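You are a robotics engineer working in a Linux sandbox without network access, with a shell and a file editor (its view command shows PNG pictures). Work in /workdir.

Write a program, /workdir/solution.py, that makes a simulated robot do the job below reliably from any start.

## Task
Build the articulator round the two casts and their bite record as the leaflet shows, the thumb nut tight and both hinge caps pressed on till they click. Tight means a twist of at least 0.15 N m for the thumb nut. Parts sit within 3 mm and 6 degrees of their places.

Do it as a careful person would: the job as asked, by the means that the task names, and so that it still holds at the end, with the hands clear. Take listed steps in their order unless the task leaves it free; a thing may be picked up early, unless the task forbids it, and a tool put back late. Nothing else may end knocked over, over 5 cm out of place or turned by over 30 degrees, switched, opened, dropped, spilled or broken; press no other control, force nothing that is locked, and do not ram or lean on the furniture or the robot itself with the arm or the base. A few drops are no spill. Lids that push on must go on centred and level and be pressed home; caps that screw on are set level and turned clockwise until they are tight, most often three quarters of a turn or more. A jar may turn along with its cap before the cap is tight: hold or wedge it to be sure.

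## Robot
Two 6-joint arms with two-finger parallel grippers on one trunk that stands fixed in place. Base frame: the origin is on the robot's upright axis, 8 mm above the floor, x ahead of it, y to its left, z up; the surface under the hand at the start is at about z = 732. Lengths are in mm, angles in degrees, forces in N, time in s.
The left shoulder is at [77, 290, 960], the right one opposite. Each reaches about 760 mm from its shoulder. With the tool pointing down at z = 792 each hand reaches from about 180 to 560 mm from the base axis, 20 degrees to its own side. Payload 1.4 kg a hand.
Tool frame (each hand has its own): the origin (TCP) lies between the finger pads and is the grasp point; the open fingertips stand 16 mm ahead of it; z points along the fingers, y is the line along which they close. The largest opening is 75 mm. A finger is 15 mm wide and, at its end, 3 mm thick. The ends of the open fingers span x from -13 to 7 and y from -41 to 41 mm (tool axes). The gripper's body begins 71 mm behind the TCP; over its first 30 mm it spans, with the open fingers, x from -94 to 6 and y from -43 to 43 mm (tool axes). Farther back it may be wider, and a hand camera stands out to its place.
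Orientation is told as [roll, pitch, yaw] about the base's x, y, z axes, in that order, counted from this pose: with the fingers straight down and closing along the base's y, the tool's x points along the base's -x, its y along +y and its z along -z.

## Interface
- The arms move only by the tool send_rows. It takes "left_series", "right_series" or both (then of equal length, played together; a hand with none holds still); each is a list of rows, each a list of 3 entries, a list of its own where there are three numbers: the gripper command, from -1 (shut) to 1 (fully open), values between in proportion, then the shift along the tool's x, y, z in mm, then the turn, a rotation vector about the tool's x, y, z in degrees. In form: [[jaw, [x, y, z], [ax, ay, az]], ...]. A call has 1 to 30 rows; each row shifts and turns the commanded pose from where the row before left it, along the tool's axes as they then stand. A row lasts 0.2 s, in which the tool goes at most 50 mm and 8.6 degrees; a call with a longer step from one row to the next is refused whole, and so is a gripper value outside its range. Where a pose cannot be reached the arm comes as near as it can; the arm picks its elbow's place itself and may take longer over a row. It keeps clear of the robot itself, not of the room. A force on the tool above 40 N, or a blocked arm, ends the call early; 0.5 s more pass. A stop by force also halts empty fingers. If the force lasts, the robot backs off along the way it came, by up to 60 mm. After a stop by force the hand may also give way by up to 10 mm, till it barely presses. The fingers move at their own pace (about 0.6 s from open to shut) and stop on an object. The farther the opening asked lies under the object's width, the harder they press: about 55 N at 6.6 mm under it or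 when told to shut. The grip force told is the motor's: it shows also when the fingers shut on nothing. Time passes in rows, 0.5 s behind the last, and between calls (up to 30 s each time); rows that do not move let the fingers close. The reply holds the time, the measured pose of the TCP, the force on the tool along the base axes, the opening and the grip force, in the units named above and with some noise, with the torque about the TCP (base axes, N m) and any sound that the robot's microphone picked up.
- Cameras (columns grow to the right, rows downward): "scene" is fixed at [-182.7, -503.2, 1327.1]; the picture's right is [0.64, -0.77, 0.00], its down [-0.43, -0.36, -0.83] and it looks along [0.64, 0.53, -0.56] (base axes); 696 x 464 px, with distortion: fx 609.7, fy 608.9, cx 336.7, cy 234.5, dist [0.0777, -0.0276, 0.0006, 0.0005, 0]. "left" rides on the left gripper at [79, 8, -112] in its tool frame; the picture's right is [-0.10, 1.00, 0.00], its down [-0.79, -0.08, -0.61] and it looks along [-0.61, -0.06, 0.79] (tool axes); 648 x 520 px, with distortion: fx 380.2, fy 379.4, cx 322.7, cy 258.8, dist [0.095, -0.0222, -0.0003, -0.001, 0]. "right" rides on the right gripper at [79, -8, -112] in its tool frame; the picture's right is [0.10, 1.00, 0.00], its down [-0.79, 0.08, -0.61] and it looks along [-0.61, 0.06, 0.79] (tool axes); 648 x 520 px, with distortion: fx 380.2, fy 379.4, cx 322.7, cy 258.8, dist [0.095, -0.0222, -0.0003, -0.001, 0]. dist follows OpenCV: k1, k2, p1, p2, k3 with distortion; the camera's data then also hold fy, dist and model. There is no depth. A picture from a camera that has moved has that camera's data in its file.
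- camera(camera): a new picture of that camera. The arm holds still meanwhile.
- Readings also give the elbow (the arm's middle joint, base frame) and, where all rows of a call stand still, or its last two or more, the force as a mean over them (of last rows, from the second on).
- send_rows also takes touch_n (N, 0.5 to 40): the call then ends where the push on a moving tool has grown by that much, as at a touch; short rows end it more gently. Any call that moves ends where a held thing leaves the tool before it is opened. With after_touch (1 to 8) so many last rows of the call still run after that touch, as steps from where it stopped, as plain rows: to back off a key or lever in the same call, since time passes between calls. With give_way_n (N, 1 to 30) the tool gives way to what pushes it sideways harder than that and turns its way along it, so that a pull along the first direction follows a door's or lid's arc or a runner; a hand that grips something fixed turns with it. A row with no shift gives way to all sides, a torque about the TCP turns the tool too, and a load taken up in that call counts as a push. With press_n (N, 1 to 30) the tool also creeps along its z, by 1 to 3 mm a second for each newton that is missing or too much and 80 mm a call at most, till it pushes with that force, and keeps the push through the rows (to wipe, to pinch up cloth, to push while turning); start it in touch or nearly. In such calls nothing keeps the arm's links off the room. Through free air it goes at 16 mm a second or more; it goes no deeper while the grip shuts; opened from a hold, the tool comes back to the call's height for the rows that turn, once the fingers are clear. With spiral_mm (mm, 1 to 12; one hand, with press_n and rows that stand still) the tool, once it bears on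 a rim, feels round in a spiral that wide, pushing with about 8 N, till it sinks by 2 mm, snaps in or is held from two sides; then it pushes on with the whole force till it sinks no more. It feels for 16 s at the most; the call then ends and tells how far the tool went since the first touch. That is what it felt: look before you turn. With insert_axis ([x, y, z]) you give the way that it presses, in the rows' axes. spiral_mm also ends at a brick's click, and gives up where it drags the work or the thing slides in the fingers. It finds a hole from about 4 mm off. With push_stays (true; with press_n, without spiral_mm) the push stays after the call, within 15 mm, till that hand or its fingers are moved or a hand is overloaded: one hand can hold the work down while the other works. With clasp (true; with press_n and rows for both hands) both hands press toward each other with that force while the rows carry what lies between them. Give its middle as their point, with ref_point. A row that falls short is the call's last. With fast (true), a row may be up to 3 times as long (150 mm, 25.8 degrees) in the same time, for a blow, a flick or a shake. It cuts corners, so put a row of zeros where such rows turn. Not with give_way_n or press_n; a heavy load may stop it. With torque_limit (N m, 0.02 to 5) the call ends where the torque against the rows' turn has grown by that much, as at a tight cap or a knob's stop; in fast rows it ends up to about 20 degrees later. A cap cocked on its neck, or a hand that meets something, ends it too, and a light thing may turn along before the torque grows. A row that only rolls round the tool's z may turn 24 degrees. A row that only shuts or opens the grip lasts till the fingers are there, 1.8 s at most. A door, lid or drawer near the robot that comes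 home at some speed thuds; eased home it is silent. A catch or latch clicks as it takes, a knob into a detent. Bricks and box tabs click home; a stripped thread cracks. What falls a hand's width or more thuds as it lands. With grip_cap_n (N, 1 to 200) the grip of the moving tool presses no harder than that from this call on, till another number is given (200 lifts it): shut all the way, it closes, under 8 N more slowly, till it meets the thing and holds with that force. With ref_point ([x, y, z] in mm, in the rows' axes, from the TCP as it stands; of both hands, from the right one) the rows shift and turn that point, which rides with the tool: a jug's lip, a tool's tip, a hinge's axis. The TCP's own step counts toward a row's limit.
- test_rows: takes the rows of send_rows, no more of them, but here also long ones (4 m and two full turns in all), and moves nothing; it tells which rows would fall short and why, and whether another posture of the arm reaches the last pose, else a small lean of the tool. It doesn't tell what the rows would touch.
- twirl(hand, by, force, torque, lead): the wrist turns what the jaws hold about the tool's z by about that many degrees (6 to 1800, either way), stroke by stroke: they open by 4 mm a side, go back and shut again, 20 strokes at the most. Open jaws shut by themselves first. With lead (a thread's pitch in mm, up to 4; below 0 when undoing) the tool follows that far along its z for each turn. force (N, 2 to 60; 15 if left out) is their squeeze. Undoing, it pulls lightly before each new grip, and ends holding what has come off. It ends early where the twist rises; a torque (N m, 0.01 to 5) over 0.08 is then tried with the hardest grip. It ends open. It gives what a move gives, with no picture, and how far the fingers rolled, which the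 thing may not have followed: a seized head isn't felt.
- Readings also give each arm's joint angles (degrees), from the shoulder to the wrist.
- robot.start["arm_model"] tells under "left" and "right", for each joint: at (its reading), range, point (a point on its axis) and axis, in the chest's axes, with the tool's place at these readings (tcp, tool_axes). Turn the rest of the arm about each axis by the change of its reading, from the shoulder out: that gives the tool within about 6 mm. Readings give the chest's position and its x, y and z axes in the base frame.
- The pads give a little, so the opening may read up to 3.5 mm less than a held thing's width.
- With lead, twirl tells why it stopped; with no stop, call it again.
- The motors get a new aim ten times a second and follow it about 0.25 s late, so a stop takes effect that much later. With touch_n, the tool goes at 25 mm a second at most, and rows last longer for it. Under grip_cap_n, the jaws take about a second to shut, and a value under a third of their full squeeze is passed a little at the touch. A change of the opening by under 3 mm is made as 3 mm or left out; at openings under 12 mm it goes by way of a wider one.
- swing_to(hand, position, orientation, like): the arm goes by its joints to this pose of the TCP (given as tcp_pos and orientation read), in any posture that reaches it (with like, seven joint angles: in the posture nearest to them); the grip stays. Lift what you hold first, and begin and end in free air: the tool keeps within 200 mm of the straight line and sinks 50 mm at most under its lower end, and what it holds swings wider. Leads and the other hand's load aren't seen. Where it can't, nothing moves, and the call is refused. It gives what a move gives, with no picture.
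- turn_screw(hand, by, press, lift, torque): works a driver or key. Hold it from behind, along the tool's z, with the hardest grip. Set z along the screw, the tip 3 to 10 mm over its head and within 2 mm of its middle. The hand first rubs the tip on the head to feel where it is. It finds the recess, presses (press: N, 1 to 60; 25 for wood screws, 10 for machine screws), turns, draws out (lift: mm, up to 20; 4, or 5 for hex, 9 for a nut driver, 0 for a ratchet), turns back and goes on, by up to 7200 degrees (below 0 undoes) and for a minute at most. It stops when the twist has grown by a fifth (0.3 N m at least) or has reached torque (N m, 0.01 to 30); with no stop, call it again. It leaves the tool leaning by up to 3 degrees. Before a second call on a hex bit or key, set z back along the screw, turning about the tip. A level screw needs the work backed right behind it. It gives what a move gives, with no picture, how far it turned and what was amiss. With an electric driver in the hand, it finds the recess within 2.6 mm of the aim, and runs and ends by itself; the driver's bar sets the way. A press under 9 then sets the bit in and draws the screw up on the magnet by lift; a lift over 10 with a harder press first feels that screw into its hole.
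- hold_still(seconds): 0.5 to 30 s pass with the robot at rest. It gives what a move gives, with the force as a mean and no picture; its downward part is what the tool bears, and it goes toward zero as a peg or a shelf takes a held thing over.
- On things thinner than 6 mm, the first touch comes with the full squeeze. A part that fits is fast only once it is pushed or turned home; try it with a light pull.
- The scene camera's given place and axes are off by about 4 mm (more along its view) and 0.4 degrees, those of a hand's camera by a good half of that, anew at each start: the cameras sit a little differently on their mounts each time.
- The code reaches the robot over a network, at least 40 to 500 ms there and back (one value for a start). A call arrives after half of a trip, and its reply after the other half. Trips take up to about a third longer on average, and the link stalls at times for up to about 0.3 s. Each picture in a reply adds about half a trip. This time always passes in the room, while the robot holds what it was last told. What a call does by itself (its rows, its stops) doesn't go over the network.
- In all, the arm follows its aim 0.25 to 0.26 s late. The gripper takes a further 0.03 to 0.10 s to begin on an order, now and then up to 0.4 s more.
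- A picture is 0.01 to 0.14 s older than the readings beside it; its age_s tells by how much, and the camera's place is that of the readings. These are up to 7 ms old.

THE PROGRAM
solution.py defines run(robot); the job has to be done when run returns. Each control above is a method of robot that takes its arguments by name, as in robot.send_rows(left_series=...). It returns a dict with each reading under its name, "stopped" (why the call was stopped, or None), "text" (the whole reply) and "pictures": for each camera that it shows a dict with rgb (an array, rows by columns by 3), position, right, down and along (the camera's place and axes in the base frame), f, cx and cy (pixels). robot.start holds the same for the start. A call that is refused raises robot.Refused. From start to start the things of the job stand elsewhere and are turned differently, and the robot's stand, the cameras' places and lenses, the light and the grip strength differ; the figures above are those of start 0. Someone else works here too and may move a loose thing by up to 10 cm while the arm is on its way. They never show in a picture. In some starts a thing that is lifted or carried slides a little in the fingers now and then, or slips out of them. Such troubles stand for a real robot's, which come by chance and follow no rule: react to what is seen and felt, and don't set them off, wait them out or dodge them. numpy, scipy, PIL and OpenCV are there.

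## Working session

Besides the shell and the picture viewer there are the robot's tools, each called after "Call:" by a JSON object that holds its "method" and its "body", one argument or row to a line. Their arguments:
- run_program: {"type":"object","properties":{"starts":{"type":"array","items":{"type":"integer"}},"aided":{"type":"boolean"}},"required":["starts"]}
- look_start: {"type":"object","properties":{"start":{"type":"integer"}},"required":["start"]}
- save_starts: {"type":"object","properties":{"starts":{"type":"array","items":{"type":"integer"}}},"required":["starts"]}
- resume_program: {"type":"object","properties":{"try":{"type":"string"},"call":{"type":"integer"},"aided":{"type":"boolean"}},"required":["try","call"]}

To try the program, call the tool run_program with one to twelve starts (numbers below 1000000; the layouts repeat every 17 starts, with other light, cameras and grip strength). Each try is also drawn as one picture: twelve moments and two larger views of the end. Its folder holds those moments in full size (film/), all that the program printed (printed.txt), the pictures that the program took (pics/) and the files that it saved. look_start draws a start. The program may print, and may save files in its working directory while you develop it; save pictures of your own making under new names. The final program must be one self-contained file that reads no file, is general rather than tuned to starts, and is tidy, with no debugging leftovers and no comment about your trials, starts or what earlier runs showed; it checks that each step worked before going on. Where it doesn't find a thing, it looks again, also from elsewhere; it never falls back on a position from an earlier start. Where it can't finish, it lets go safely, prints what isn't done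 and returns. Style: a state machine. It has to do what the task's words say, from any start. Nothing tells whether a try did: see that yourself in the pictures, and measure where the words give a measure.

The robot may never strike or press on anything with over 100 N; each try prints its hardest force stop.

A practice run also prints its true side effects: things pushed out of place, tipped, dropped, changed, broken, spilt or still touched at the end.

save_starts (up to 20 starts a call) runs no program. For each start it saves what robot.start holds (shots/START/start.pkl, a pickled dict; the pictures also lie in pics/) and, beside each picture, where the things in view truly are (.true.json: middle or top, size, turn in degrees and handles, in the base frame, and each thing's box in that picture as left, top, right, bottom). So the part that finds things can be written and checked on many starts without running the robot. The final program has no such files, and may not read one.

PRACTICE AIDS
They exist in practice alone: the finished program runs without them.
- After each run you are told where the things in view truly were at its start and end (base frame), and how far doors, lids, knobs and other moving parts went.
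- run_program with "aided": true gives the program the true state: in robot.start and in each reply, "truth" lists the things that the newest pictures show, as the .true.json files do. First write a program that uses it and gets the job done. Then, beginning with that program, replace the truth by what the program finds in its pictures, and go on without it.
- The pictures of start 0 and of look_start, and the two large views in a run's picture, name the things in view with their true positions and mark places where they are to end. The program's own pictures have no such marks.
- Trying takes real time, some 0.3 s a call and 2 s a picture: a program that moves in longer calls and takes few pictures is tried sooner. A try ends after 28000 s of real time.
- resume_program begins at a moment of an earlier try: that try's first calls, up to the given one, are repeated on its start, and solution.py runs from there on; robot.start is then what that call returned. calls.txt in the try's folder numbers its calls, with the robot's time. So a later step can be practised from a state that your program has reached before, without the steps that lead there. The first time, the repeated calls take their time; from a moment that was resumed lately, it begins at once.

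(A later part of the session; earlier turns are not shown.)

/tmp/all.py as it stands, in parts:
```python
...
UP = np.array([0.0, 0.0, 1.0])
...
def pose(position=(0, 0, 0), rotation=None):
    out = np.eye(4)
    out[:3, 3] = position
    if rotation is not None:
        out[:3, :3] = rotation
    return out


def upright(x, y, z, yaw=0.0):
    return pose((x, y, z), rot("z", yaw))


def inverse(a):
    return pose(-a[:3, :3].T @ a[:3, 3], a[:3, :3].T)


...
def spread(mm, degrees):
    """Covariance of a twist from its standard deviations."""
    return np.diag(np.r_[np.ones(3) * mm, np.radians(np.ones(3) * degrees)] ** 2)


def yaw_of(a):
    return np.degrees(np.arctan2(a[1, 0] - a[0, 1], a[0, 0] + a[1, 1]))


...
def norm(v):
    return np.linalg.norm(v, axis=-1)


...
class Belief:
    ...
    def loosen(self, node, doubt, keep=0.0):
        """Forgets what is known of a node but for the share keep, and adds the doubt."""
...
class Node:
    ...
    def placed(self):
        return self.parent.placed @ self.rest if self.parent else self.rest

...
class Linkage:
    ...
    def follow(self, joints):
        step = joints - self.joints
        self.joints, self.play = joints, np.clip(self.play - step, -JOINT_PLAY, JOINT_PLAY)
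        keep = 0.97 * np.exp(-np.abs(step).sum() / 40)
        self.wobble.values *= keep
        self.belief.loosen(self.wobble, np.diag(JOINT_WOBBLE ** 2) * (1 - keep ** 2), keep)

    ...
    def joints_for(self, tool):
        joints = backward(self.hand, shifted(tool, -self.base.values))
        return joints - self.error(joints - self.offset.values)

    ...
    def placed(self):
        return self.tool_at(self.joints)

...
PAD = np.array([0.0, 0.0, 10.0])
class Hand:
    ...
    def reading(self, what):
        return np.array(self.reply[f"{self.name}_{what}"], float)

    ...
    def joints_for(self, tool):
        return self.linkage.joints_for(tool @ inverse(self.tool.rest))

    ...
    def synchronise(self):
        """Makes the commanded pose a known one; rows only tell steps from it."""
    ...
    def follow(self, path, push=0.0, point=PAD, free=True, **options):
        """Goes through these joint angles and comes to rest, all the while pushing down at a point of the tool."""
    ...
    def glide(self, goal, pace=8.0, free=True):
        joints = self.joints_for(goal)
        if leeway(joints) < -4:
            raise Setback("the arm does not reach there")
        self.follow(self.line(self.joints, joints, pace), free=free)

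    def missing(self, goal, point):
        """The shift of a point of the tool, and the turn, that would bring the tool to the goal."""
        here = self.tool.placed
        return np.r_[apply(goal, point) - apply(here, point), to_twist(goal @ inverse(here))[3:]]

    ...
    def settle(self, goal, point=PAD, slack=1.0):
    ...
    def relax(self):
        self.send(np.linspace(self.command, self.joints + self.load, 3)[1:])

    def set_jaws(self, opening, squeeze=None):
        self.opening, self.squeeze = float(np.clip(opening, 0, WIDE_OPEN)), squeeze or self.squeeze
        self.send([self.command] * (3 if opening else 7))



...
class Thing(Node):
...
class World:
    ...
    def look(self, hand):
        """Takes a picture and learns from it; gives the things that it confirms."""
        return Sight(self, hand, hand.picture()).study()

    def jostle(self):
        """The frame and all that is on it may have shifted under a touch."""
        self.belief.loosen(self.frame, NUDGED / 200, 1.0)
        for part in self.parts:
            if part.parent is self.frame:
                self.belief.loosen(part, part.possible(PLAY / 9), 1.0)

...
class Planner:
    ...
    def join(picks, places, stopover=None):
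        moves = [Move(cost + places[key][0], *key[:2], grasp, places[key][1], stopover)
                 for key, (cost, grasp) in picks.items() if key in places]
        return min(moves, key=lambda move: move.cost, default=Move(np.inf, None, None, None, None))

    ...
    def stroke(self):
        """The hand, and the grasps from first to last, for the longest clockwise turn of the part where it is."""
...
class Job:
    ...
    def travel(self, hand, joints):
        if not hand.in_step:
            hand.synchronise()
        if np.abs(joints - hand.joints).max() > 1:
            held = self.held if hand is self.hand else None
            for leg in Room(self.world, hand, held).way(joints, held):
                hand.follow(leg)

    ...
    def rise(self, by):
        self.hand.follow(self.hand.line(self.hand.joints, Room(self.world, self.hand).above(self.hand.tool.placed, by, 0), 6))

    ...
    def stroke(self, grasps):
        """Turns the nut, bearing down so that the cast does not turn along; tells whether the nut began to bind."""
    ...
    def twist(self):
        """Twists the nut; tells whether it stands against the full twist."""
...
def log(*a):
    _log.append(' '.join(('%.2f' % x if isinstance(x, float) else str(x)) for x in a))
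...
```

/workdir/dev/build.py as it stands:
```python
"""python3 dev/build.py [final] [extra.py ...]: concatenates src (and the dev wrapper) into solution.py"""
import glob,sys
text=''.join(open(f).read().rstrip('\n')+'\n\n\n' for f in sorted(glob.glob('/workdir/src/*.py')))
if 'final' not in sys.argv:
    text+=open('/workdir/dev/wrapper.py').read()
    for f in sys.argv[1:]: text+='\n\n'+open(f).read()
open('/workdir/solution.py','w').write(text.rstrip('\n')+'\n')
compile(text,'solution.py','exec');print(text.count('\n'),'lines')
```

```bash
cd /workdir && sed -n 1,200p runs/019_start0/log.txt | grep -v -e TRUTH -e surprise | cut -c1-200 | sed -n 60,135p
```

```text
    creep #529 [-1.5  0.8 -0.5  0.3 -0.2 -0.2] -> [-0.7  0.4 -0.3  0.3 -0.1 -0.3] dq [-0.01 -0.32  0.58 -0.4  -0.04  0.03] F [ 2.4 -1.2 -0.4]
    jaws #530 (0, 35) 23.80 31.0 F [ 0.9 -1.   0. ]
    follow #533 l 57 [421. 101. 865.] q [  32.   34.   86.   65.   82. -105.] err [-0.26 -0.28  0.5  -0.7  -0.4   0.28] load [-0.2  -0.04 -0.52 -0.17  0.3   0.23] fr [0.26 1.35 1.15 0.64 0.53 0.53]
    jaws #535 (40.0,) 39.80 0.0 F [ 2.1 -0.4 -0.2]
    follow #537 l 28 [417.  96. 868.] q [ 27.  34.  85.  66.  97. 111.] err [-0.16 -0.31  0.47  0.04 -0.02  0.26] load [-0.2   0.06 -0.67 -0.18  0.3   0.08] fr [0.26 1.33 1.11 0.63 0.53 0.49]
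  look #538 p10 l 0.4s ffra 93/43, itab 93/100, mpla 84/42, lcas 95/59, brec 89/41, ucas 76/49, rpos 75/80, aarm 70/72, tnut 70/100
      NUT [ 0.2 -0.6  1.9 -2.9  0.9 -0.3] [ 0.9 -0.1  0.6 -0.4 -0.3 -1.4] [ 0.7  1.  -0.1  0.3 -0.  -7.3] [-0.6  0.6  0.4 -0.3  0.1 -5.3]
    creep #539 [ 1.2 -1.5 -1.8 -0.4  0.  -0.2] -> [-2.7  0.3 -1.3  0.1  0.9 -0.3] dq [-0.07 -0.    0.18 -1.22 -0.16  0.02] F [-2.3  1.  -0.9]
    creep #540 [-2.7  0.3 -1.3  0.1  0.9 -0.3] -> [ 0.3 -0.4 -1.2  0.1  0.1 -0.3] dq [-0.05  0.03 -0.01  0.74 -0.36 -0.03] F [-2.2  1.1 -1.4]
    jaws #541 (0, 35) 23.50 28.0 F [-1.   0.9 -0.3]
    follow #544 l 57 [421. 101. 866.] q [  32.   34.   86.   65.   82. -105.] err [-0.22 -0.43  0.47 -0.52 -0.22  0.11] load [-0.2   0.21 -0.67 -0.05  0.24  0.08] fr [0.26 1.37 1.11 0.56 0.55 0.49]
    jaws #546 (40.0,) 39.50 0.1 F [-1.3  0.1 -0.1]
    follow #548 l 28 [418.  96. 866.] q [ 27.  34.  85.  66.  97. 110.] err [-0.06 -0.    0.24 -0.01 -0.17  0.09] load [-0.2   0.21 -0.75 -0.05  0.24  0.04] fr [0.26 1.37 1.09 0.56 0.55 0.48]
  look #549 p11 l 0.4s ffra 93/46, itab 95/100, mpla 87/41, lcas 97/58, brec 91/41, ucas 73/50, rpos 72/82, aarm 70/70, tnut 80/100
      NUT [ 0.3 -0.4  1.6 -2.9  0.7 -0.3] [ 1.4  0.3  0.6 -0.4 -0.2 -1.4] [ 1.   1.5 -0.   0.2 -0.  -7.4] [-0.4  0.7  0.4 -0.2  0.  -5.5]
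    creep #550 [ 0.9 -0.4 -0.9 -0.1 -0.2 -0.1] -> [-1.5  0.7 -1.5  0.1  0.3 -0.1] dq [-0.08 -0.02 -0.14 -0.48 -0.16 -0.02] F [-0.7 -0.6 -1. ]
    jaws #551 (0, 35) 24.20 31.5 F [-1.7  1.5  0.2]
   #553 send_rows {'stopped': 'stopped in row 18 (left hand): the torque grew by the amount asked; the commanded pose is now the measured one', 'stopped in row 18 (left hand)': 'the torque grew by the
    twist #554 moved [-0.2  -0.05 -0.07 -0.02  0.06 -0.1 ] lag [ 0.27  2.08  1.35 -0.71 -0.7  -1.88] F [-1.1  1.3  4.6] T [0.01 0.07 0.04] h 1.61 23.80
    twist #555 moved [ 0.04  0.01  0.    0.   -0.01 -0.1 ] lag [ 0.17  2.19  1.31 -0.69 -0.75 -1.89] F [-1.9  0.5  5.4] T [0.03 0.01 0.05] h 1.61 23.80
    jaws #557 (40.0,) 39.80 0.0 F [-2.3  0.1 -0.4]
    follow #558 l 5 [423. 101. 890.] q [ 31.  34.  78.  65.  82. -59.] err [ 0.04  0.59 -1.08 -0.04  0.03  0.4 ] load [-0.2   0.02 -0.2   0.02  0.24  0.04] fr [0.26 1.42 0.94 0.56 0.55 0.48]
VERIFY thumb nut #558 t=1102 cpu=6
  look #559 p12 l 0.4s ffra 95/32, llea 93/21, ssta 97/37, itab 91/100, mpla 88/31, lcas 96/53, brec 70/32, ucas 89/57, lpos 82/24, rpos 78/38, aarm 66/87, tnut 74/99, lcap 99/100, rcap 96/40
      NUT [ 0.6  1.5 -0.2 -2.6  0.3 -0.2] [ 1.1  0.9  0.2 -0.9 -0.9 -2.2] [ 1.2  1.4  0.1 -0.3 -0.7 -8.1] [-0.3  0.7  0.5 -0.4 -0.3 -5.9]
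    seat error [ 0.57  1.51 -0.16 -2.57  0.27 -0.24]
CHOOSE thumb nut #559 t=1102 cpu=6
PLAN left cap #559 t=1102 cpu=6
    left Grip(width=27, low=3.5, x=0.0, yaw=0.0, cost=0.0) tilt 36 cost 1.2 
APPROACH left cap #559 t=1102 cpu=6
    jaws #560 (43.0,) 42.80 0.1 F [0.1 0.1 0. ]
    follow #562 l 11 [310. 166. 892.] q [ 32.   6. 117.  54.  82. -58.] err [-0.48 -0.51  0.14  0.02  0.   -0.17] load [-0.04  0.3  -0.28  0.01  0.24  0.09] fr [0.31 1.34 0.92 0.56 0.55 0.49]
    follow #563 l 13 [ 293. -114.  842.] q [ 61.  31. 102.  14.  90.   4.] err [-0.15  0.6  -0.39  0.46 -0.07 -0.18] load [ 0.04 -0.03 -0.06 -0.24  0.24  0.19] fr [0.33 1.25 0.86 0.63 0.55 0.52]
    follow #564 l 13 [ 355. -230.  782.] q [61. 65. 54. 26. 90.  4.] err [ 0.14 -0.32  0.15 -0.23  0.21  0.19] load [ 0.04  0.14 -0.15 -0.12  0.24  0.19] fr [0.33 1.3  0.88 0.66 0.55 0.52]
  look #565 p13 l 0.1s ssta 98/47, lcap 96/100, rcap 93/100
GRIP left cap #565 t=1116 cpu=6
    creep #566 [-3.2 -1.4 -2.1 -0.2  0.7 -0.1] -> [-0.  -0.4 -1.4  0.2 -0.2 -0.2] dq [ 0.05 -0.01  0.18 -0.01 -0.79  0.65] F [-0.9  1.9  1.1]
    follow #567 l 5 [ 351. -229.  753.] q [61. 68. 54. 24. 90.  5.] err [ 0.08  0.21 -0.19  0.48  0.13  0.07] load [ 0.04  0.1  -0.09 -0.38  0.14  0.12] fr [0.33 1.29 0.9  0.73 0.58 0.51]
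  look #568 p14 l 0.1s ssta 98/44, lcap 92/100, rcap 94/100
    creep #569 [ 0.2 -1.4 -2.3 -0.5 -0.2 -0.2] -> [-0.5  0.8 -0.9  0.1 -0.1 -0.1] dq [-0.02  0.33 -0.08 -0.82 -0.18  0.04] F [-0.6  0.2  0.8]
    creep #570 [-0.5  0.8 -0.9  0.1 -0.1 -0.1] -> [-0.5  1.  -1.2  0.1 -0.1 -0.1] dq [-0.02  0.01 -0.07  0.11 -0.02 -0.01] F [-1.   2.5 -0.3]
    creep #571 [-0.5  1.  -1.2  0.1 -0.1 -0.1] -> [-0.4  1.1 -1.3  0.1 -0.1 -0.1] dq [-0.02  0.   -0.   -0.   -0.   -0.01] F [-0.9  2.1 -0.4]
    creep #572 [-0.4  1.1 -1.3  0.1 -0.1 -0.1] -> [-0.4  1.1 -1.4  0.1 -0.1 -0.1] dq [0. 0. 0. 0. 0. 0.] F [-1.4  1.9 -0.3]
    creep #573 [-0.4  1.1 -1.4  0.1 -0.1 -0.1] -> [ 0.3  0.2 -0.8 -0.1 -0.3 -0.1] dq [-0.02 -0.01  0.06  0.26 -0.01  0.  ] F [-0.1  0.8 -0.8]
    jaws #574 (0, 30) 26.50 26.1 F [-0.2 -0.4  0.1]
LIFT left cap #574 t=1132 cpu=6
    follow #575 l 5 [ 351. -228.  768.] q [61. 66. 54. 26. 90.  5.] err [-0.05  0.51  0.41 -0.5  -0.02 -0.06] load [ 0.04 -0.17 -0.22  0.1   0.11  0.12] fr [0.33 1.37 0.94 0.84 0.59 0.51]
  look #576 p15 l 0.1s ssta 98/46, lcap 95/70, rcap 92/100
      to target [-122.46 -385.78  -96.84   -0.23   -0.44  -44.98]
CARRY left cap #576 t=1135 cpu=6
    follow #577 l 10 [ 351. -227.  902.] q [61. 62. 32. 53. 89.  4.] err [-0.27 -0.15  0.77 -0.49 -0.11 -0.25] load [ 0.04 -0.09 -0.64  0.37  0.11  0.12] fr [0.33 1.39 1.05 0.91 0.59 0.51]
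    follow #578 l 19 [470. 153. 907.] q [ 20.  18. 104.  25.  92.   8.] err [-0.18 -0.3  -0.16  0.53  0.01 -0.01] load [ 0.13  0.08 -0.56  0.08  0.1   0.13] fr [0.3  1.35 1.07 0.99 0.59 0.51]
INSERT left cap #579 t=1146 cpu=7
  look #580 p16 l 0.4s llea 80/49, ssta 97/31, ucas 81/26, lpos 75/73, aarm 77/52, tnut 79/99, lcap 94/79
      to target [-2.7  -1.97 19.34 -0.41  0.71  0.04]
  look #582 p17 l 0.3s llea 85/44, ssta 94/27, !ucas 42/25, lpos 74/72, aarm 74/50, tnut 79/99, lcap 92/79
      to target [ 0.34 -2.06 10.77 -0.37 -0.04 -0.08]
    creep #583 [ 0.3  1.8  0.6  0.2 -0.4  0.1] -> [-0.1 -0.   0.6 -0.2 -0.2 -0.2] dq [-0.01 -0.04  0.06 -0.03  0.56  0.02] F [ 0.1  0.  -0.9]
    creep #584 [-0.9  0.2 -3.7 -0.1  0.2 -0.2] -> [-0.1 -0.1 -0.1 -0.3 -0.3 -0.2] dq [ 0.02  0.55 -0.06  0.07 -0.01 -0.01] F [-1.5  0.1  0.4] push 0.0 h 7.10
    creep #585 [-0.1 -0.1 -5.  -0.3 -0.3 -0.2] -> [-1.2  0.3 -0.2 -0.1  0.1 -0.2] dq [-0.    0.43  0.87 -1.77  0.01  0.02] F [-1.1 -0.2  1.4] push 0.0 h 2.28
    creep #586 [-1.2  0.3 -3.3 -0.1  0.1 -0.2] -> [-1.2  0.3 -3.1 -0.1  0.1 -0.2] dq [ 0.02  0.02 -0.02  0.01 -0.    0.01] F [-1.8  0.9  1.3] push 0.0 h 2.15
    creep #587 [-1.2  0.3 -3.1 -0.1  0.1 -0.2] -> [-0.9  0.2 -2.6 -0.2  0.  -0.2] dq [-0.02  0.06 -0.02  0.1  -0.03 -0.04] F [-2.2  2.1  3.5] push 2.5 h 1.63
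    creep #588 [-0.9  0.2 -2.6 -0.2  0.  -0.2] -> [-0.7  0.1 -1.9 -0.2  0.1 -0.2] dq [-0.07 -0.01  0.25 -0.33  0.   -0.04] F [-1.2  0.3  8. ] push 5.0 h 0.93
PRESS left cap #589 t=1161 cpu=7
    jaws #590 (0, 50) 26.00 53.6 F [-1.  -0.1  3. ]
    press #591 moved [-1.    0.38 -0.48  0.09  0.25 -0.  ] lag [ 0.05  2.33  1.85  4.21 -0.13 -0.03] F [-0.8  0.6  7.9] T [ 0.01 -0.03  0.04] h 0.79 26.00
    press #592 moved [-1.04  0.64 -0.54  0.2   0.25 -0.05] lag [ 0.03  3.57  2.76  6.4  -0.21 -0.01] F [-0.6 -1.4 10.2] T [-0.03 -0.09 -0.02] h 0.24 26.00
   #593 send_rows {'heard': 'snap'}
    press #593 moved [-2.21  0.81 -2.11  0.22  0.6  -0.01] lag [-0.    4.63  3.64  8.32 -0.07 -0.17] F [-0.9  0.6 16.2] T [-0.14 -0.07  0.  ] h -1.88 26.00
    press #594 moved [-1.58  0.53 -1.07  0.11  0.33 -0.01] lag [-0.08  5.98  4.43 10.43 -0.22 -0.17] F [-1.5  0.6 19.7] T [-0.14 -0.19 -0.03] h -2.96 26.00
    press #595 moved [-3.03  1.15 -4.64  0.3   0.77 -0.02] lag [ 0.    6.69  5.12 12.44 -0.29 -0.14] F [-1.7  0.7 21.7] T [-0.16 -0.27  0.04] h -7.60 26.00
    press #596 moved [-1.44  0.56 -2.16  0.14  0.32 -0.03] lag [-0.01  8.06  6.02 14.15 -0.35 -0.18] F [-0.2  0.5 26.9] T [-0.19 -0.24 -0.01] h -9.76 26.00
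    press #597 moved [-0.36  0.21 -0.42  0.08  0.07 -0.08] lag [ 0.    9.32  7.04 15.78 -0.47 -0.14] F [-0.3  0.  30.6] T [-0.16 -0.28  0.05] h -10.18 26.00
    press #598 moved [-0.58  0.27 -0.76  0.08  0.18  0.01] lag [-0.01 10.42  7.96 17.6  -0.59 -0.25] F [-1.1  0.3 33.9] T [-0.15 -0.34  0.01] h -10.93 26.00
RELEASE left cap #599 t=1174 cpu=7
    jaws #600 (43.0,) 43.00 0.0 F [-1.2  1.9  0.3]
```

```bash
cd /workdir && cat > dev/x_nut3.py <<'EOF'
RESUME='/workdir/runs/015_start0/s0458_tighten.pkl'
Thing.fastened=False
def tr(job):
    t={x['name']:x for x in job.robot.truth}
    return ' | '.join('%s %s %d' % (k.split()[-1][:4], np.array(t[k]['centre']).astype(int), t[k]['yaw']) for k in ('thumb nut','green upper cast','bite record','articulator arm','articulator frame') if k in t)
def tighten(self):
    nut, world = self.part, self.world
    hand, grasps = Planner(world, nut).stroke()
    hand.set_jaws(self.move.opening)
    self.travel(hand, hand.joints_for(pose(nut.placed[:3, 3] + 24 * UP) @ grasps[len(grasps) // 2]))
    world.look(hand)
    hand.glide(pose(nut.placed[:3, 3] + 4 * UP) @ grasps[len(grasps) // 2])
    def turn(by, lift=0.0):
        centre = nut.placed[:3, 3]; start = hand.tool.placed
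        path = [hand.joints_for(pose(centre + lift * UP) @ upright(0, 0, 0, a) @ pose(-centre) @ start) for a in np.linspace(0, by, 4)[1:]]
        hand.follow(path, free=False)
        world.jostle(); world.belief.loosen(nut.base, spread(0, [0, 0, 2]), 1.0)
        world.look(hand); log('X turn %.1f real %.1f' % (by, yaw_of(hand.tool.placed @ inverse(start))), hand.missing(start, PAD)[:3], hand.reading('ft_force'), 'est %.1f' % lag(), tr(self))
    lag = lambda: yaw_of(inverse(world.frame.placed) @ nut.base.placed)
    for i in range(14):
        back = [hand.joints_for(pose(nut.placed[:3, 3] + 2 * UP) @ grasp) for grasp in grasps[1:]]
        hand.follow(back[np.argmin(norm(back - hand.joints))::-1])
        world.jostle()
        world.belief.loosen(nut, spread([0, 0, 0.6], 0), 1.0)
        world.look(hand); log('X stroke', i, 'est %.1f' % lag(), tr(self))
        hand.settle(pose(nut.placed[:3, 3] + 1.0 * UP) @ grasps[1], slack=2)
        hand.set_jaws(0, 35)
        if lag() < 0: turn(1.5 - lag(), 1.0 * (i % 2))
        bound = self.stroke(grasps[1:])
        if bound: break
        hand.relax()
        hand.set_jaws(self.move.opening)
    world.jostle(); world.look(hand); log('X bound', hand.reading('torque'), tr(self))
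    hand.synchronise()
    world.look(hand); log('X sync', hand.reading('torque'), tr(self))
    self.twist()
    world.jostle(); world.look(hand); log('X twisted', hand.reading('torque'), tr(self))
    hand.relax()
    for _ in range(8): turn(4)
    world.look(hand)
    for _ in range(3): turn(-2)
    self.twist()
    world.jostle(); world.look(hand); log('X twisted', hand.reading('torque'), tr(self))
    hand.relax(); hand.set_jaws(40); world.jostle(); world.look(hand); log('X end', tr(self))
    self.rise(24)
    return None
Job.tighten = tighten
EOF
python3 dev/build.py dev/x_nut3.py
```

```text
1965 lines
```

Call:
{"method": "resume_program", "body": {
  "try": "015_start0",
  "call": 458,
  "aided": true
}}

```text
start 0: the program ran to its end; ended at 1147 s after 122 calls; force stops 0; side effects: none; picture: runs/020_start0/film.png
truly, at the start (base frame, mm): incisal table middle [336.0, 327.0, 743.0], turned -77.0 degrees; mounting plate middle [498.0, 230.0, 742.0], turned -176.0 degrees; yellow lower cast middle [255.0, 137.0, 752.0], turned 17.0 degrees; bite record middle [508.0, 323.0, 738.0], turned 77.0 degrees; green upper cast middle [317.0, 241.0, 763.0], turned -35.0 degrees; fork post middle [555.0, -164.0, 799.0], turned -102.0 degrees; fork post middle [534.0, -262.0, 799.0], turned -102.0 degrees; articulator arm middle [400.0, -92.0, 738.0], turned -83.0 degrees; incisal pin middle [545.0, -215.0, 795.0], turned -102.0 degrees; hinge cap middle [350.0, -237.0, 740.0], turned 122.0 degrees; hinge cap middle [283.0, -275.0, 740.0], turned 169.0 degrees; thumb nut middle [278.0, -18.0, 739.0], turned 134.0 degrees; articulator frame middle [402.0, 94.0, 746.0], turned -90.0 degrees; post stand middle [545.0, -213.0, 747.0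], turned -102.0 degrees; articulator leaflet middle [653.0, 95.0, 865.0], turned -90.0 degrees
truly, at the end (base frame, mm): incisal table middle [340.0, 94.0, 753.0], turned -127.0 degrees; mounting plate middle [411.0, 95.0, 752.0], turned -90.0 degrees; yellow lower cast middle [410.0, 95.0, 775.0], turned -90.0 degrees; bite record middle [408.0, 95.0, 796.0], turned -89.0 degrees; green upper cast middle [411.0, 97.0, 828.0], turned -90.0 degrees; fork post middle [468.0, 150.0, 797.0], turned -90.0 degrees; fork post middle [468.0, 39.0, 797.0], turned -90.0 degrees; articulator arm middle [400.0, 96.0, 840.0], turned -90.0 degrees; incisal pin middle [544.0, -215.0, 795.0], turned -103.0 degrees; hinge cap middle [350.0, -237.0, 740.0], turned 122.0 degrees; hinge cap middle [283.0, -275.0, 740.0], turned 169.0 degrees; thumb nut middle [411.0, 97.0, 853.0], turned 130.0 degrees; articulator frame middle [402.0, 94.0, 746.0], turned -90.0 degrees; articulator leaflet middle [653.0, 95.0, 865.0], turned -90.0 degrees; disinfectant spray bottle middle [527.0, -555.0, 1015.0], turned -90.0 degrees; post stand middle [543.0, -213.0, 747.0], turned -103.0 degrees
tighten, thumb nut: stopped: stopped in row 30 (left hand): the held thing left the tool; the commanded pose is now the measured one
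calls 580 pics 23 clock 1147 cpu 11
```

```bash
cd /workdir; grep -E "^X|twist #|SETBACK|stopped" runs/020_start0/log.txt | cut -c1-230; tail -12 runs/020_start0/log.txt | cut -c1-220
```

```text
X stroke 0 est -0.5 nut [412  93 859] 147 | cast [412  93 828] -90 | reco [409  94 796] -90 | arm [402  93 841] -90 | fram [402  94 746] -90
X turn 2.0 real 1.8 [ 0.14 -0.34 -0.64] [-0.1 -0.5 -0.5] est 1.0 nut [413  93 859] 149 | cast [412  93 828] -89 | reco [409  94 796] -89 | arm [402  92 841] -90 | fram [402  94 746] -90
X stroke 1 est -0.1 nut [413  93 859] -55 | cast [412  93 828] -90 | reco [409  94 796] -90 | arm [402  93 841] -90 | fram [402  94 746] -90
X turn 1.6 real 1.8 [-0.18 -0.02 -0.61] [-0.2  0.4 -0.7] est -3.7 nut [413  94 859] -60 | cast [412  94 828] -94 | reco [409  94 796] -92 | arm [402  93 841] -90 | fram [402  94 746] -90
X stroke 2 est -5.0 nut [412  94 858] 84 | cast [412  94 828] -95 | reco [409  94 796] -93 | arm [402  93 841] -90 | fram [402  94 746] -90
X turn 6.5 real 6.4 [-0.26  0.06 -0.34] [ 1.2 -1.2  0. ] est -4.0 nut [413  94 858] 90 | cast [412  94 828] -94 | reco [409  94 796] -93 | arm [402  93 841] -90 | fram [402  94 746] -90
X stroke 3 est -5.0 nut [412  94 858] -132 | cast [412  94 828] -95 | reco [409  95 796] -94 | arm [402  93 841] -90 | fram [402  94 746] -90
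X turn 6.5 real 6.5 [-0.74 -0.64 -0.44] [ 0.7 -0.5 -0.3] est 0.2 nut [412  95 858] -126 | cast [412  95 828] -90 | reco [409  95 796] -92 | arm [402  94 841] -90 | fram [402  94 746] -90
X stroke 4 est -1.3 nut [412  95 857] 13 | cast [412  95 828] -91 | reco [409  95 796] -93 | arm [402  94 840] -90 | fram [402  94 746] -90
X turn 2.8 real 2.8 [ 0.06  0.   -0.52] [-0.7 -0.3  0.2] est -0.9 nut [413  95 857] 16 | cast [412  95 828] -91 | reco [409  95 796] -92 | arm [402  94 840] -90 | fram [402  94 746] -90
X stroke 5 est -2.0 nut [413  94 856] 161 | cast [412  94 828] -92 | reco [409  95 796] -93 | arm [402  94 840] -90 | fram [402  94 746] -90
X turn 3.5 real 3.5 [ 0.2  -0.75 -0.51] [-0.6 -0.9 -0.4] est 0.1 nut [412  95 856] 164 | cast [412  95 828] -90 | reco [409  95 796] -92 | arm [401  95 840] -89 | fram [402  94 746] -90
X stroke 6 est -1.2 nut [412  95 856] -54 | cast [412  95 828] -91 | reco [409  95 796] -93 | arm [402  95 840] -90 | fram [402  94 746] -90
X turn 2.7 real 2.9 [-0.31  0.73 -0.55] [0.4 0.1 0.9] est -2.0 nut [412  95 856] -59 | cast [412  95 828] -92 | reco [409  95 796] -93 | arm [402  95 840] -90 | fram [402  94 746] -90
X stroke 7 est -3.2 nut [412  95 855] 84 | cast [412  95 828] -93 | reco [409  95 796] -94 | arm [401  95 840] -90 | fram [402  94 746] -90
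X turn 4.7 real 4.7 [-0.64 -0.09 -0.47] [ 0.7 -1.2  0.1] est -0.0 nut [412  95 855] 88 | cast [412  95 828] -90 | reco [409  95 796] -92 | arm [402  95 840] -89 | fram [402  94 746] -90
X stroke 8 est -1.9 nut [413  95 855] -128 | cast [412  95 828] -92 | reco [409  95 796] -93 | arm [402  95 840] -90 | fram [402  94 746] -90
X turn 3.4 real 3.3 [-0.91  0.07 -0.8 ] [ 0.3 -0.3 -0.8] est -1.8 nut [413  95 855] -125 | cast [412  95 828] -92 | reco [409  95 796] -93 | arm [402  95 840] -90 | fram [402  94 746] -90
X stroke 9 est -3.4 nut [413  95 854] 21 | cast [413  95 828] -94 | reco [409  95 796] -94 | arm [402  95 840] -91 | fram [402  94 746] -90
X turn 4.9 real 4.8 [-0.02 -0.56 -0.92] [ 1.2 -0.3  0.9] est 1.6 nut [412  96 855] 32 | cast [412  96 829] -88 | reco [408  95 796] -90 | arm [401  96 841] -89 | fram [402  94 746] -90
X stroke 10 est -1.4 nut [413  95 853] 176 | cast [413  95 828] -92 | reco [409  95 796] -92 | arm [402  96 840] -91 | fram [402  94 746] -90
X turn 2.9 real 2.6 [ 0.15  0.07 -0.66] [-0.5 -1.   0.1] est 0.4 nut [413  95 853] 179 | cast [413  95 828] -89 | reco [409  95 796] -91 | arm [402  95 840] -90 | fram [402  94 746] -90
   #578 send_rows {'stopped': 'stopped in row 30 (left hand): the held thing left the tool; the commanded pose is now the measured one', 'stopped in row 30 (left hand)': 'the held thing left the tool; the commanded pose is now the
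  SETBACK Setback('stopped: stopped in row 30 (left hand): the held thing left the tool; the commanded pose is now the measured one')
    mounting plate True True [419.4  98.1 749.9] -90.0 2.5
    lower cast True True [419.3  98.8 770.5] -90.9 2.6
    bite record True True [417.5  98.5 794.3] -91.0 1.3
    upper cast True True [420.9  99.6 824.8] -89.1 0.4
    left post True True [476.9 153.7 793.5] -92.2 0.7
    right post True True [477.1  43.9 793.8] -89.2 0.2
    arm True True [410.9  99.2 837.6] -90.0 0.5
    thumb nut True False [421.2  98.9 850.8] -89.8 3.2
    left cap True False [ 356.6 -234.5  737.2] -90.1 0.1
    right cap True False [ 290.7 -272.2  737.3] -90.0 0.1
    incisal pin True False [ 552.3 -211.5  791.2] -101.9 2.2
    bench 730.22
```

```bash
cd /workdir && python3 - <<'EOF'
import pickle
for run in ('020','019','018'):
    calls=pickle.load(open(f'runs/{run}_start0/calls.pkl','rb'))
    print(run)
    for i,(n,k,r) in enumerate(calls):
        if 'torque_limit' in k: print(459+i,len(k['left_series']),r['left_torque'],r['left_ft_force'],r['left_finger_gap'],r['left_grip_force'],(r['stopped'] or '')[:60],r.get('heard',''))
EOF
grep -A3 "look #57" runs/020_start0/log.txt | grep NUT
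```

```text
020
469 30 [-0.1, 0.14, 0.01] [2.6, -1.3, 7.1] 23.5 29.3  
470 4 [-0.06, 0.05, 0.03] [0.9, -1.2, 5.6] 23.5 29.7  
480 30 [-0.03, 0.05, 0.02] [2.9, -0.8, 6.2] 23.8 32.0  
481 5 [-0.08, 0.08, 0.03] [-0.1, -0.1, 5.1] 23.8 32.2  
491 30 [0.02, 0.06, 0.05] [2.2, -2.1, 5.9] 24.8 30.9  
492 5 [-0.03, 0.03, 0.03] [-0.2, 0.5, 4.3] 24.8 31.3  
502 30 [-0.05, 0.08, 0.04] [2.1, -1.5, 6.2] 25.2 31.7  
503 5 [-0.08, 0.07, 0.03] [0.5, -0.2, 6.0] 25.2 31.8  
512 30 [-0.07, -0.01, 0.04] [2.2, -1.6, 6.0] 24.8 30.0  
513 5 [-0.03, 0.06, 0.08] [0.9, 0.4, 6.6] 24.8 30.1  
524 30 [-0.06, 0.14, 0.02] [1.9, -1.9, 6.3] 23.8 32.0  
525 4 [-0.04, 0.16, 0.0] [0.5, -0.1, 6.0] 23.8 32.1  
535 30 [-0.01, 0.11, 0.02] [1.6, -1.8, 6.7] 23.8 31.6  
536 4 [0.04, 0.09, 0.07] [0.0, 0.2, 6.2] 23.8 31.7  
546 30 [-0.01, -0.05, 0.03] [1.7, -1.3, 10.5] 24.8 31.8  
547 30 [0.01, 0.04, 0.07] [0.1, -0.1, 5.8] 24.8 31.7  
556 30 [0.06, 0.02, 0.06] [2.6, -1.3, 8.9] 25.2 31.6  
557 29 [0.0, 0.11, 0.0] [0.0, 0.2, 6.9] 25.2 30.8  
566 30 [-0.11, -0.03, 0.06] [-0.4, 0.1, 8.1] 23.8 31.4  
567 30 [-0.03, 0.15, 0.0] [0.3, 0.2, 6.4] 23.8 32.4  
578 30 [0.0, 0.01, 0.04] [1.2, -0.5, 0.2] 0.0 41.9 stopped in row 30 (left hand): the held thing left the tool; 
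019
467 30 [-0.03, 0.05, 0.04] [2.3, -1.8, 7.3] 25.2 31.2  
468 6 [-0.05, 0.06, 0.06] [1.5, -1.1, 6.3] 25.2 31.7  
476 30 [-0.06, 0.07, 0.02] [2.1, -1.9, 5.4] 25.2 30.9  
477 5 [-0.04, 0.09, 0.04] [1.8, -1.7, 6.0] 25.2 31.1  
484 30 [-0.04, 0.08, 0.04] [2.2, -1.2, 6.5] 25.0 31.3  
485 5 [-0.01, 0.09, 0.04] [-0.6, 0.9, 4.8] 25.0 31.7  
494 30 [-0.03, 0.07, 0.02] [2.2, -2.2, 6.8] 25.0 30.2  
495 5 [0.0, 0.07, 0.06] [0.3, -0.1, 6.1] 25.0 30.5  
503 30 [0.01, 0.1, -0.01] [2.2, -1.1, 7.3] 23.5 30.9  
504 4 [-0.02, 0.12, 0.02] [-0.9, -0.4, 6.1] 23.5 31.6  
511 30 [-0.03, 0.06, 0.04] [2.5, -1.8, 7.2] 23.5 32.5  
512 5 [0.02, 0.07, 0.01] [0.8, -0.1, 6.9] 23.5 32.2  
520 30 [-0.01, 0.06, 0.05] [2.5, -1.8, 7.8] 23.8 31.6  
521 5 [0.0, 0.09, 0.07] [0.5, 0.3, 5.9] 23.8 31.7  
531 30 [-0.01, 0.03, 0.03] [1.2, -0.5, 6.2] 23.8 31.2  
532 30 [-0.08, 0.06, 0.01] [1.8, -1.8, 7.5] 23.8 31.4  
533 1 [0.01, 0.08, 0.03] [1.4, -1.5, 7.3] 23.8 31.1  
542 30 [0.04, -0.09, 0.03] [0.8, -1.1, 9.8] 23.5 28.7  
543 30 [-0.07, -0.01, 0.07] [2.6, -1.1, 8.1] 23.5 29.2  
544 1 [-0.02, 0.03, 0.0] [-0.8, 0.1, 7.7] 23.5 29.5  
552 30 [0.09, -0.15, 0.07] [-1.0, 0.7, 6.3] 23.5 32.2  
553 30 [-0.03, 0.06, -0.03] [0.9, 0.8, 2.8] 23.8 32.8 stopped in row 18 (left hand): the torque grew by the amount 
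018
467 30 [-0.05, -0.04, 0.02] [3.5, -2.3, 0.1] 25.8 10.1  
468 3 [-0.02, 0.02, 0.07] [0.9, -0.8, 0.5] 25.8 10.0  
476 30 [0.0, -0.03, 0.07] [3.1, -0.7, 0.0] 25.5 14.4  
477 3 [0.02, -0.02, 0.04] [1.3, -0.7, 0.1] 25.5 14.5  
485 30 [-0.04, 0.03, 0.05] [2.6, -1.1, -0.1] 25.5 15.4  
486 4 [0.0, -0.03, 0.06] [1.9, -1.6, 0.3] 25.5 14.9  
494 30 [-0.01, -0.05, 0.04] [1.4, -1.3, -1.0] 25.2 14.8  
495 2 [-0.02, -0.02, 0.04] [1.6, -1.2, -0.6] 25.2 14.9  
505 30 [-0.03, -0.03, 0.05] [3.8, -2.0, 0.6] 25.0 12.6  
506 4 [0.0, -0.02, 0.01] [0.2, -0.5, 0.2] 24.0 7.4  
516 30 [-0.03, 0.01, 0.04] [3.6, -1.7, 0.3] 24.0 9.8  
517 3 [-0.02, 0.03, 0.06] [1.5, -1.0, -0.2] 24.0 10.5  
525 30 [-0.04, 0.01, 0.03] [3.7, -1.5, 0.1] 24.0 10.6  
526 3 [-0.01, -0.04, 0.06] [0.5, -1.0, -0.4] 24.0 11.2  
535 30 [-0.05, 0.0, 0.05] [2.1, -2.1, 0.4] 24.0 10.9  
536 3 [-0.01, 0.0, 0.06] [-0.2, -0.2, -0.5] 24.0 10.6  
544 30 [-0.1, -0.08, 0.04] [3.2, -1.3, 0.1] 24.0 11.1  
545 3 [-0.03, -0.02, 0.07] [2.2, -1.1, -0.4] 24.0 10.6  
553 20 [-0.01, -0.04, 0.05] [1.3, -0.5, -0.3] 24.0 14.0  
      NUT [ 0.5  0.3  0.6 -3.   1.  -0.3] [ 1.   1.9  0.2  0.   0.4 -0.8] [ 1.2  1.6 -0.   0.3 -0.1 -1.4] [-0.5  0.3  0.7 -0.8 -1.4 -1.7]
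      NUT [ 0.6  0.4  0.5 -2.8  1.  -0.3] [ 0.5  1.1  0.1  0.4 -0.1 -0.5] [ 1.2  1.5  0.   0.3 -0.1  0.4] [-0.4  0.3  0.8 -0.9 -1.4 -1.5]
```

```bash
cd /workdir
grep -n -E "^[A-Z]|look" runs/015_start4/log.txt | sed -n 14,50p | cut -c1-170; grep -A2 -E "look #(49|5.) " runs/015_start4/log.txt | grep surprise | cut -c1-150
```

```text
55:PLAN incisal table #33 t=58 cpu=4
57:APPROACH incisal table #33 t=58 cpu=4
62:  look #38 p15 l 0.1s itab 91/99
64:GRIP incisal table #38 t=70 cpu=4
67:  look #41 p16 l 0.1s itab 78/100
71:LIFT incisal table #43 t=80 cpu=4
73:  look #45 p17 l 0.1s itab 71/86
76:CARRY incisal table #45 t=83 cpu=5
80:INSERT incisal table #48 t=94 cpu=5
81:  look #49 p18 l 0.5s ffra 52/74, !llea 49/29, ssta 86/73, itab 76/90, lpos 67/40, rpos 85/82, aarm 68/73, !tnut 44/71, lcap 98/38, rcap 71/54, ipin 82/63
87:  look #52 p19 l 0.4s ffra 65/72, !llea 40/28, ssta 96/61, itab 76/88, lpos 70/38, rpos 84/82, aarm 76/73, !tnut 49/62, lcap 84/31, rcap 92/36, ipin 83/62
100:  look #63 p20 l 0.4s ffra 61/69, llea 52/29, ssta 96/62, itab 83/94, lpos 72/41, rpos 83/79, aarm 77/73, tnut 52/63, lcap 84/31, rcap 92/36, ipin 83/65
110:  look #70 p21 l 0.4s !ffra 54/73, llea 54/32, ssta 97/56, !itab 43/96, lpos 68/66, rpos 83/80, aarm 78/71, tnut 60/100, rcap 99/36, ipin 89/78
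113:RECOVER incisal table #70 t=130 cpu=6
114:  look #71 p22 l 0.4s !ffra 49/72, llea 54/32, ssta 97/56, !itab 43/96, lpos 67/66, rpos 83/80, aarm 77/71, tnut 60/100, rcap 99/36, ipin 94/78
118:SEARCH incisal table #73 t=135 cpu=7
122:  look #77 p23 l 0.4s ffra 91/100, llea 79/43, ssta 95/74, mpla 94/31, lcas 95/99, ucas 70/53, lpos 78/90, rpos 84/62, aarm 56/83, tnut 98/99, !rcap 28/72, ipin 95/85
125:  look #79 p24 l 0.3s ffra 94/56, llea 75/75, ssta 95/59, lcas 95/100, lpos 79/90, rpos 83/37, tnut 98/99, ipin 92/85
128:  look #82 p25 l 0.3s ffra 90/100, llea 82/23, ssta 93/40, mpla 95/29, brec 98/21, ucas 71/100, rpos 73/43, aarm 54/80, tnut 88/38
131:  look #84 p26 l 0.2s ffra 81/68, llea 84/27, mpla 71/33, lcas 94/99, brec 96/100, ucas 71/100, aarm 73/27, tnut 91/99
134:  look #86 p27 l 0.2s ffra 95/62, llea 81/83, mpla 92/63, lcas 93/99
139:  look #90 p28 r 0.3s ffra 89/100, llea 82/58, ssta 97/77, lcas 93/99, lpos 81/91, rpos 77/73, aarm 69/84, tnut 94/99, lcap 99/100
142:  look #92 p29 r 0.2s ffra 96/64, llea 82/83, ssta 97/81, lcas 92/59, lpos 78/91, rpos 81/90, tnut 98/99, ipin 93/85
145:  look #94 p30 r 0.3s ffra 85/68, llea 84/26, ssta 86/37, lcas 93/99, ucas 61/40, lpos 75/64, aarm 68/100, tnut 94/99, lcap 99/100
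148:  look #96 p31 r 0.2s ffra 97/37, ssta 97/65, lpos 55/31, rpos 91/90, aarm 68/99, lcap 99/100, ipin 93/85, +rcap 99/100
151:  look #98 p32 r 0.3s llea 76/41, ssta 97/88, lpos 68/91, rpos 89/93, aarm 73/20, tnut 96/99, rcap 99/100, ipin 92/85
152:FINISH incisal table #98 t=182 cpu=10
      surprise frame [-2.1   0.07 -2.17 -0.82  0.58  0.47]
      surprise incisal table [-0.14  0.11  0.01  0.19  0.17  0.  ]
      surprise frame [ 0.41 -0.96  1.    0.02 -0.08 -0.33]
      surprise incisal table [-0.07  0.07  0.04  0.15  0.13 -0.01]
```

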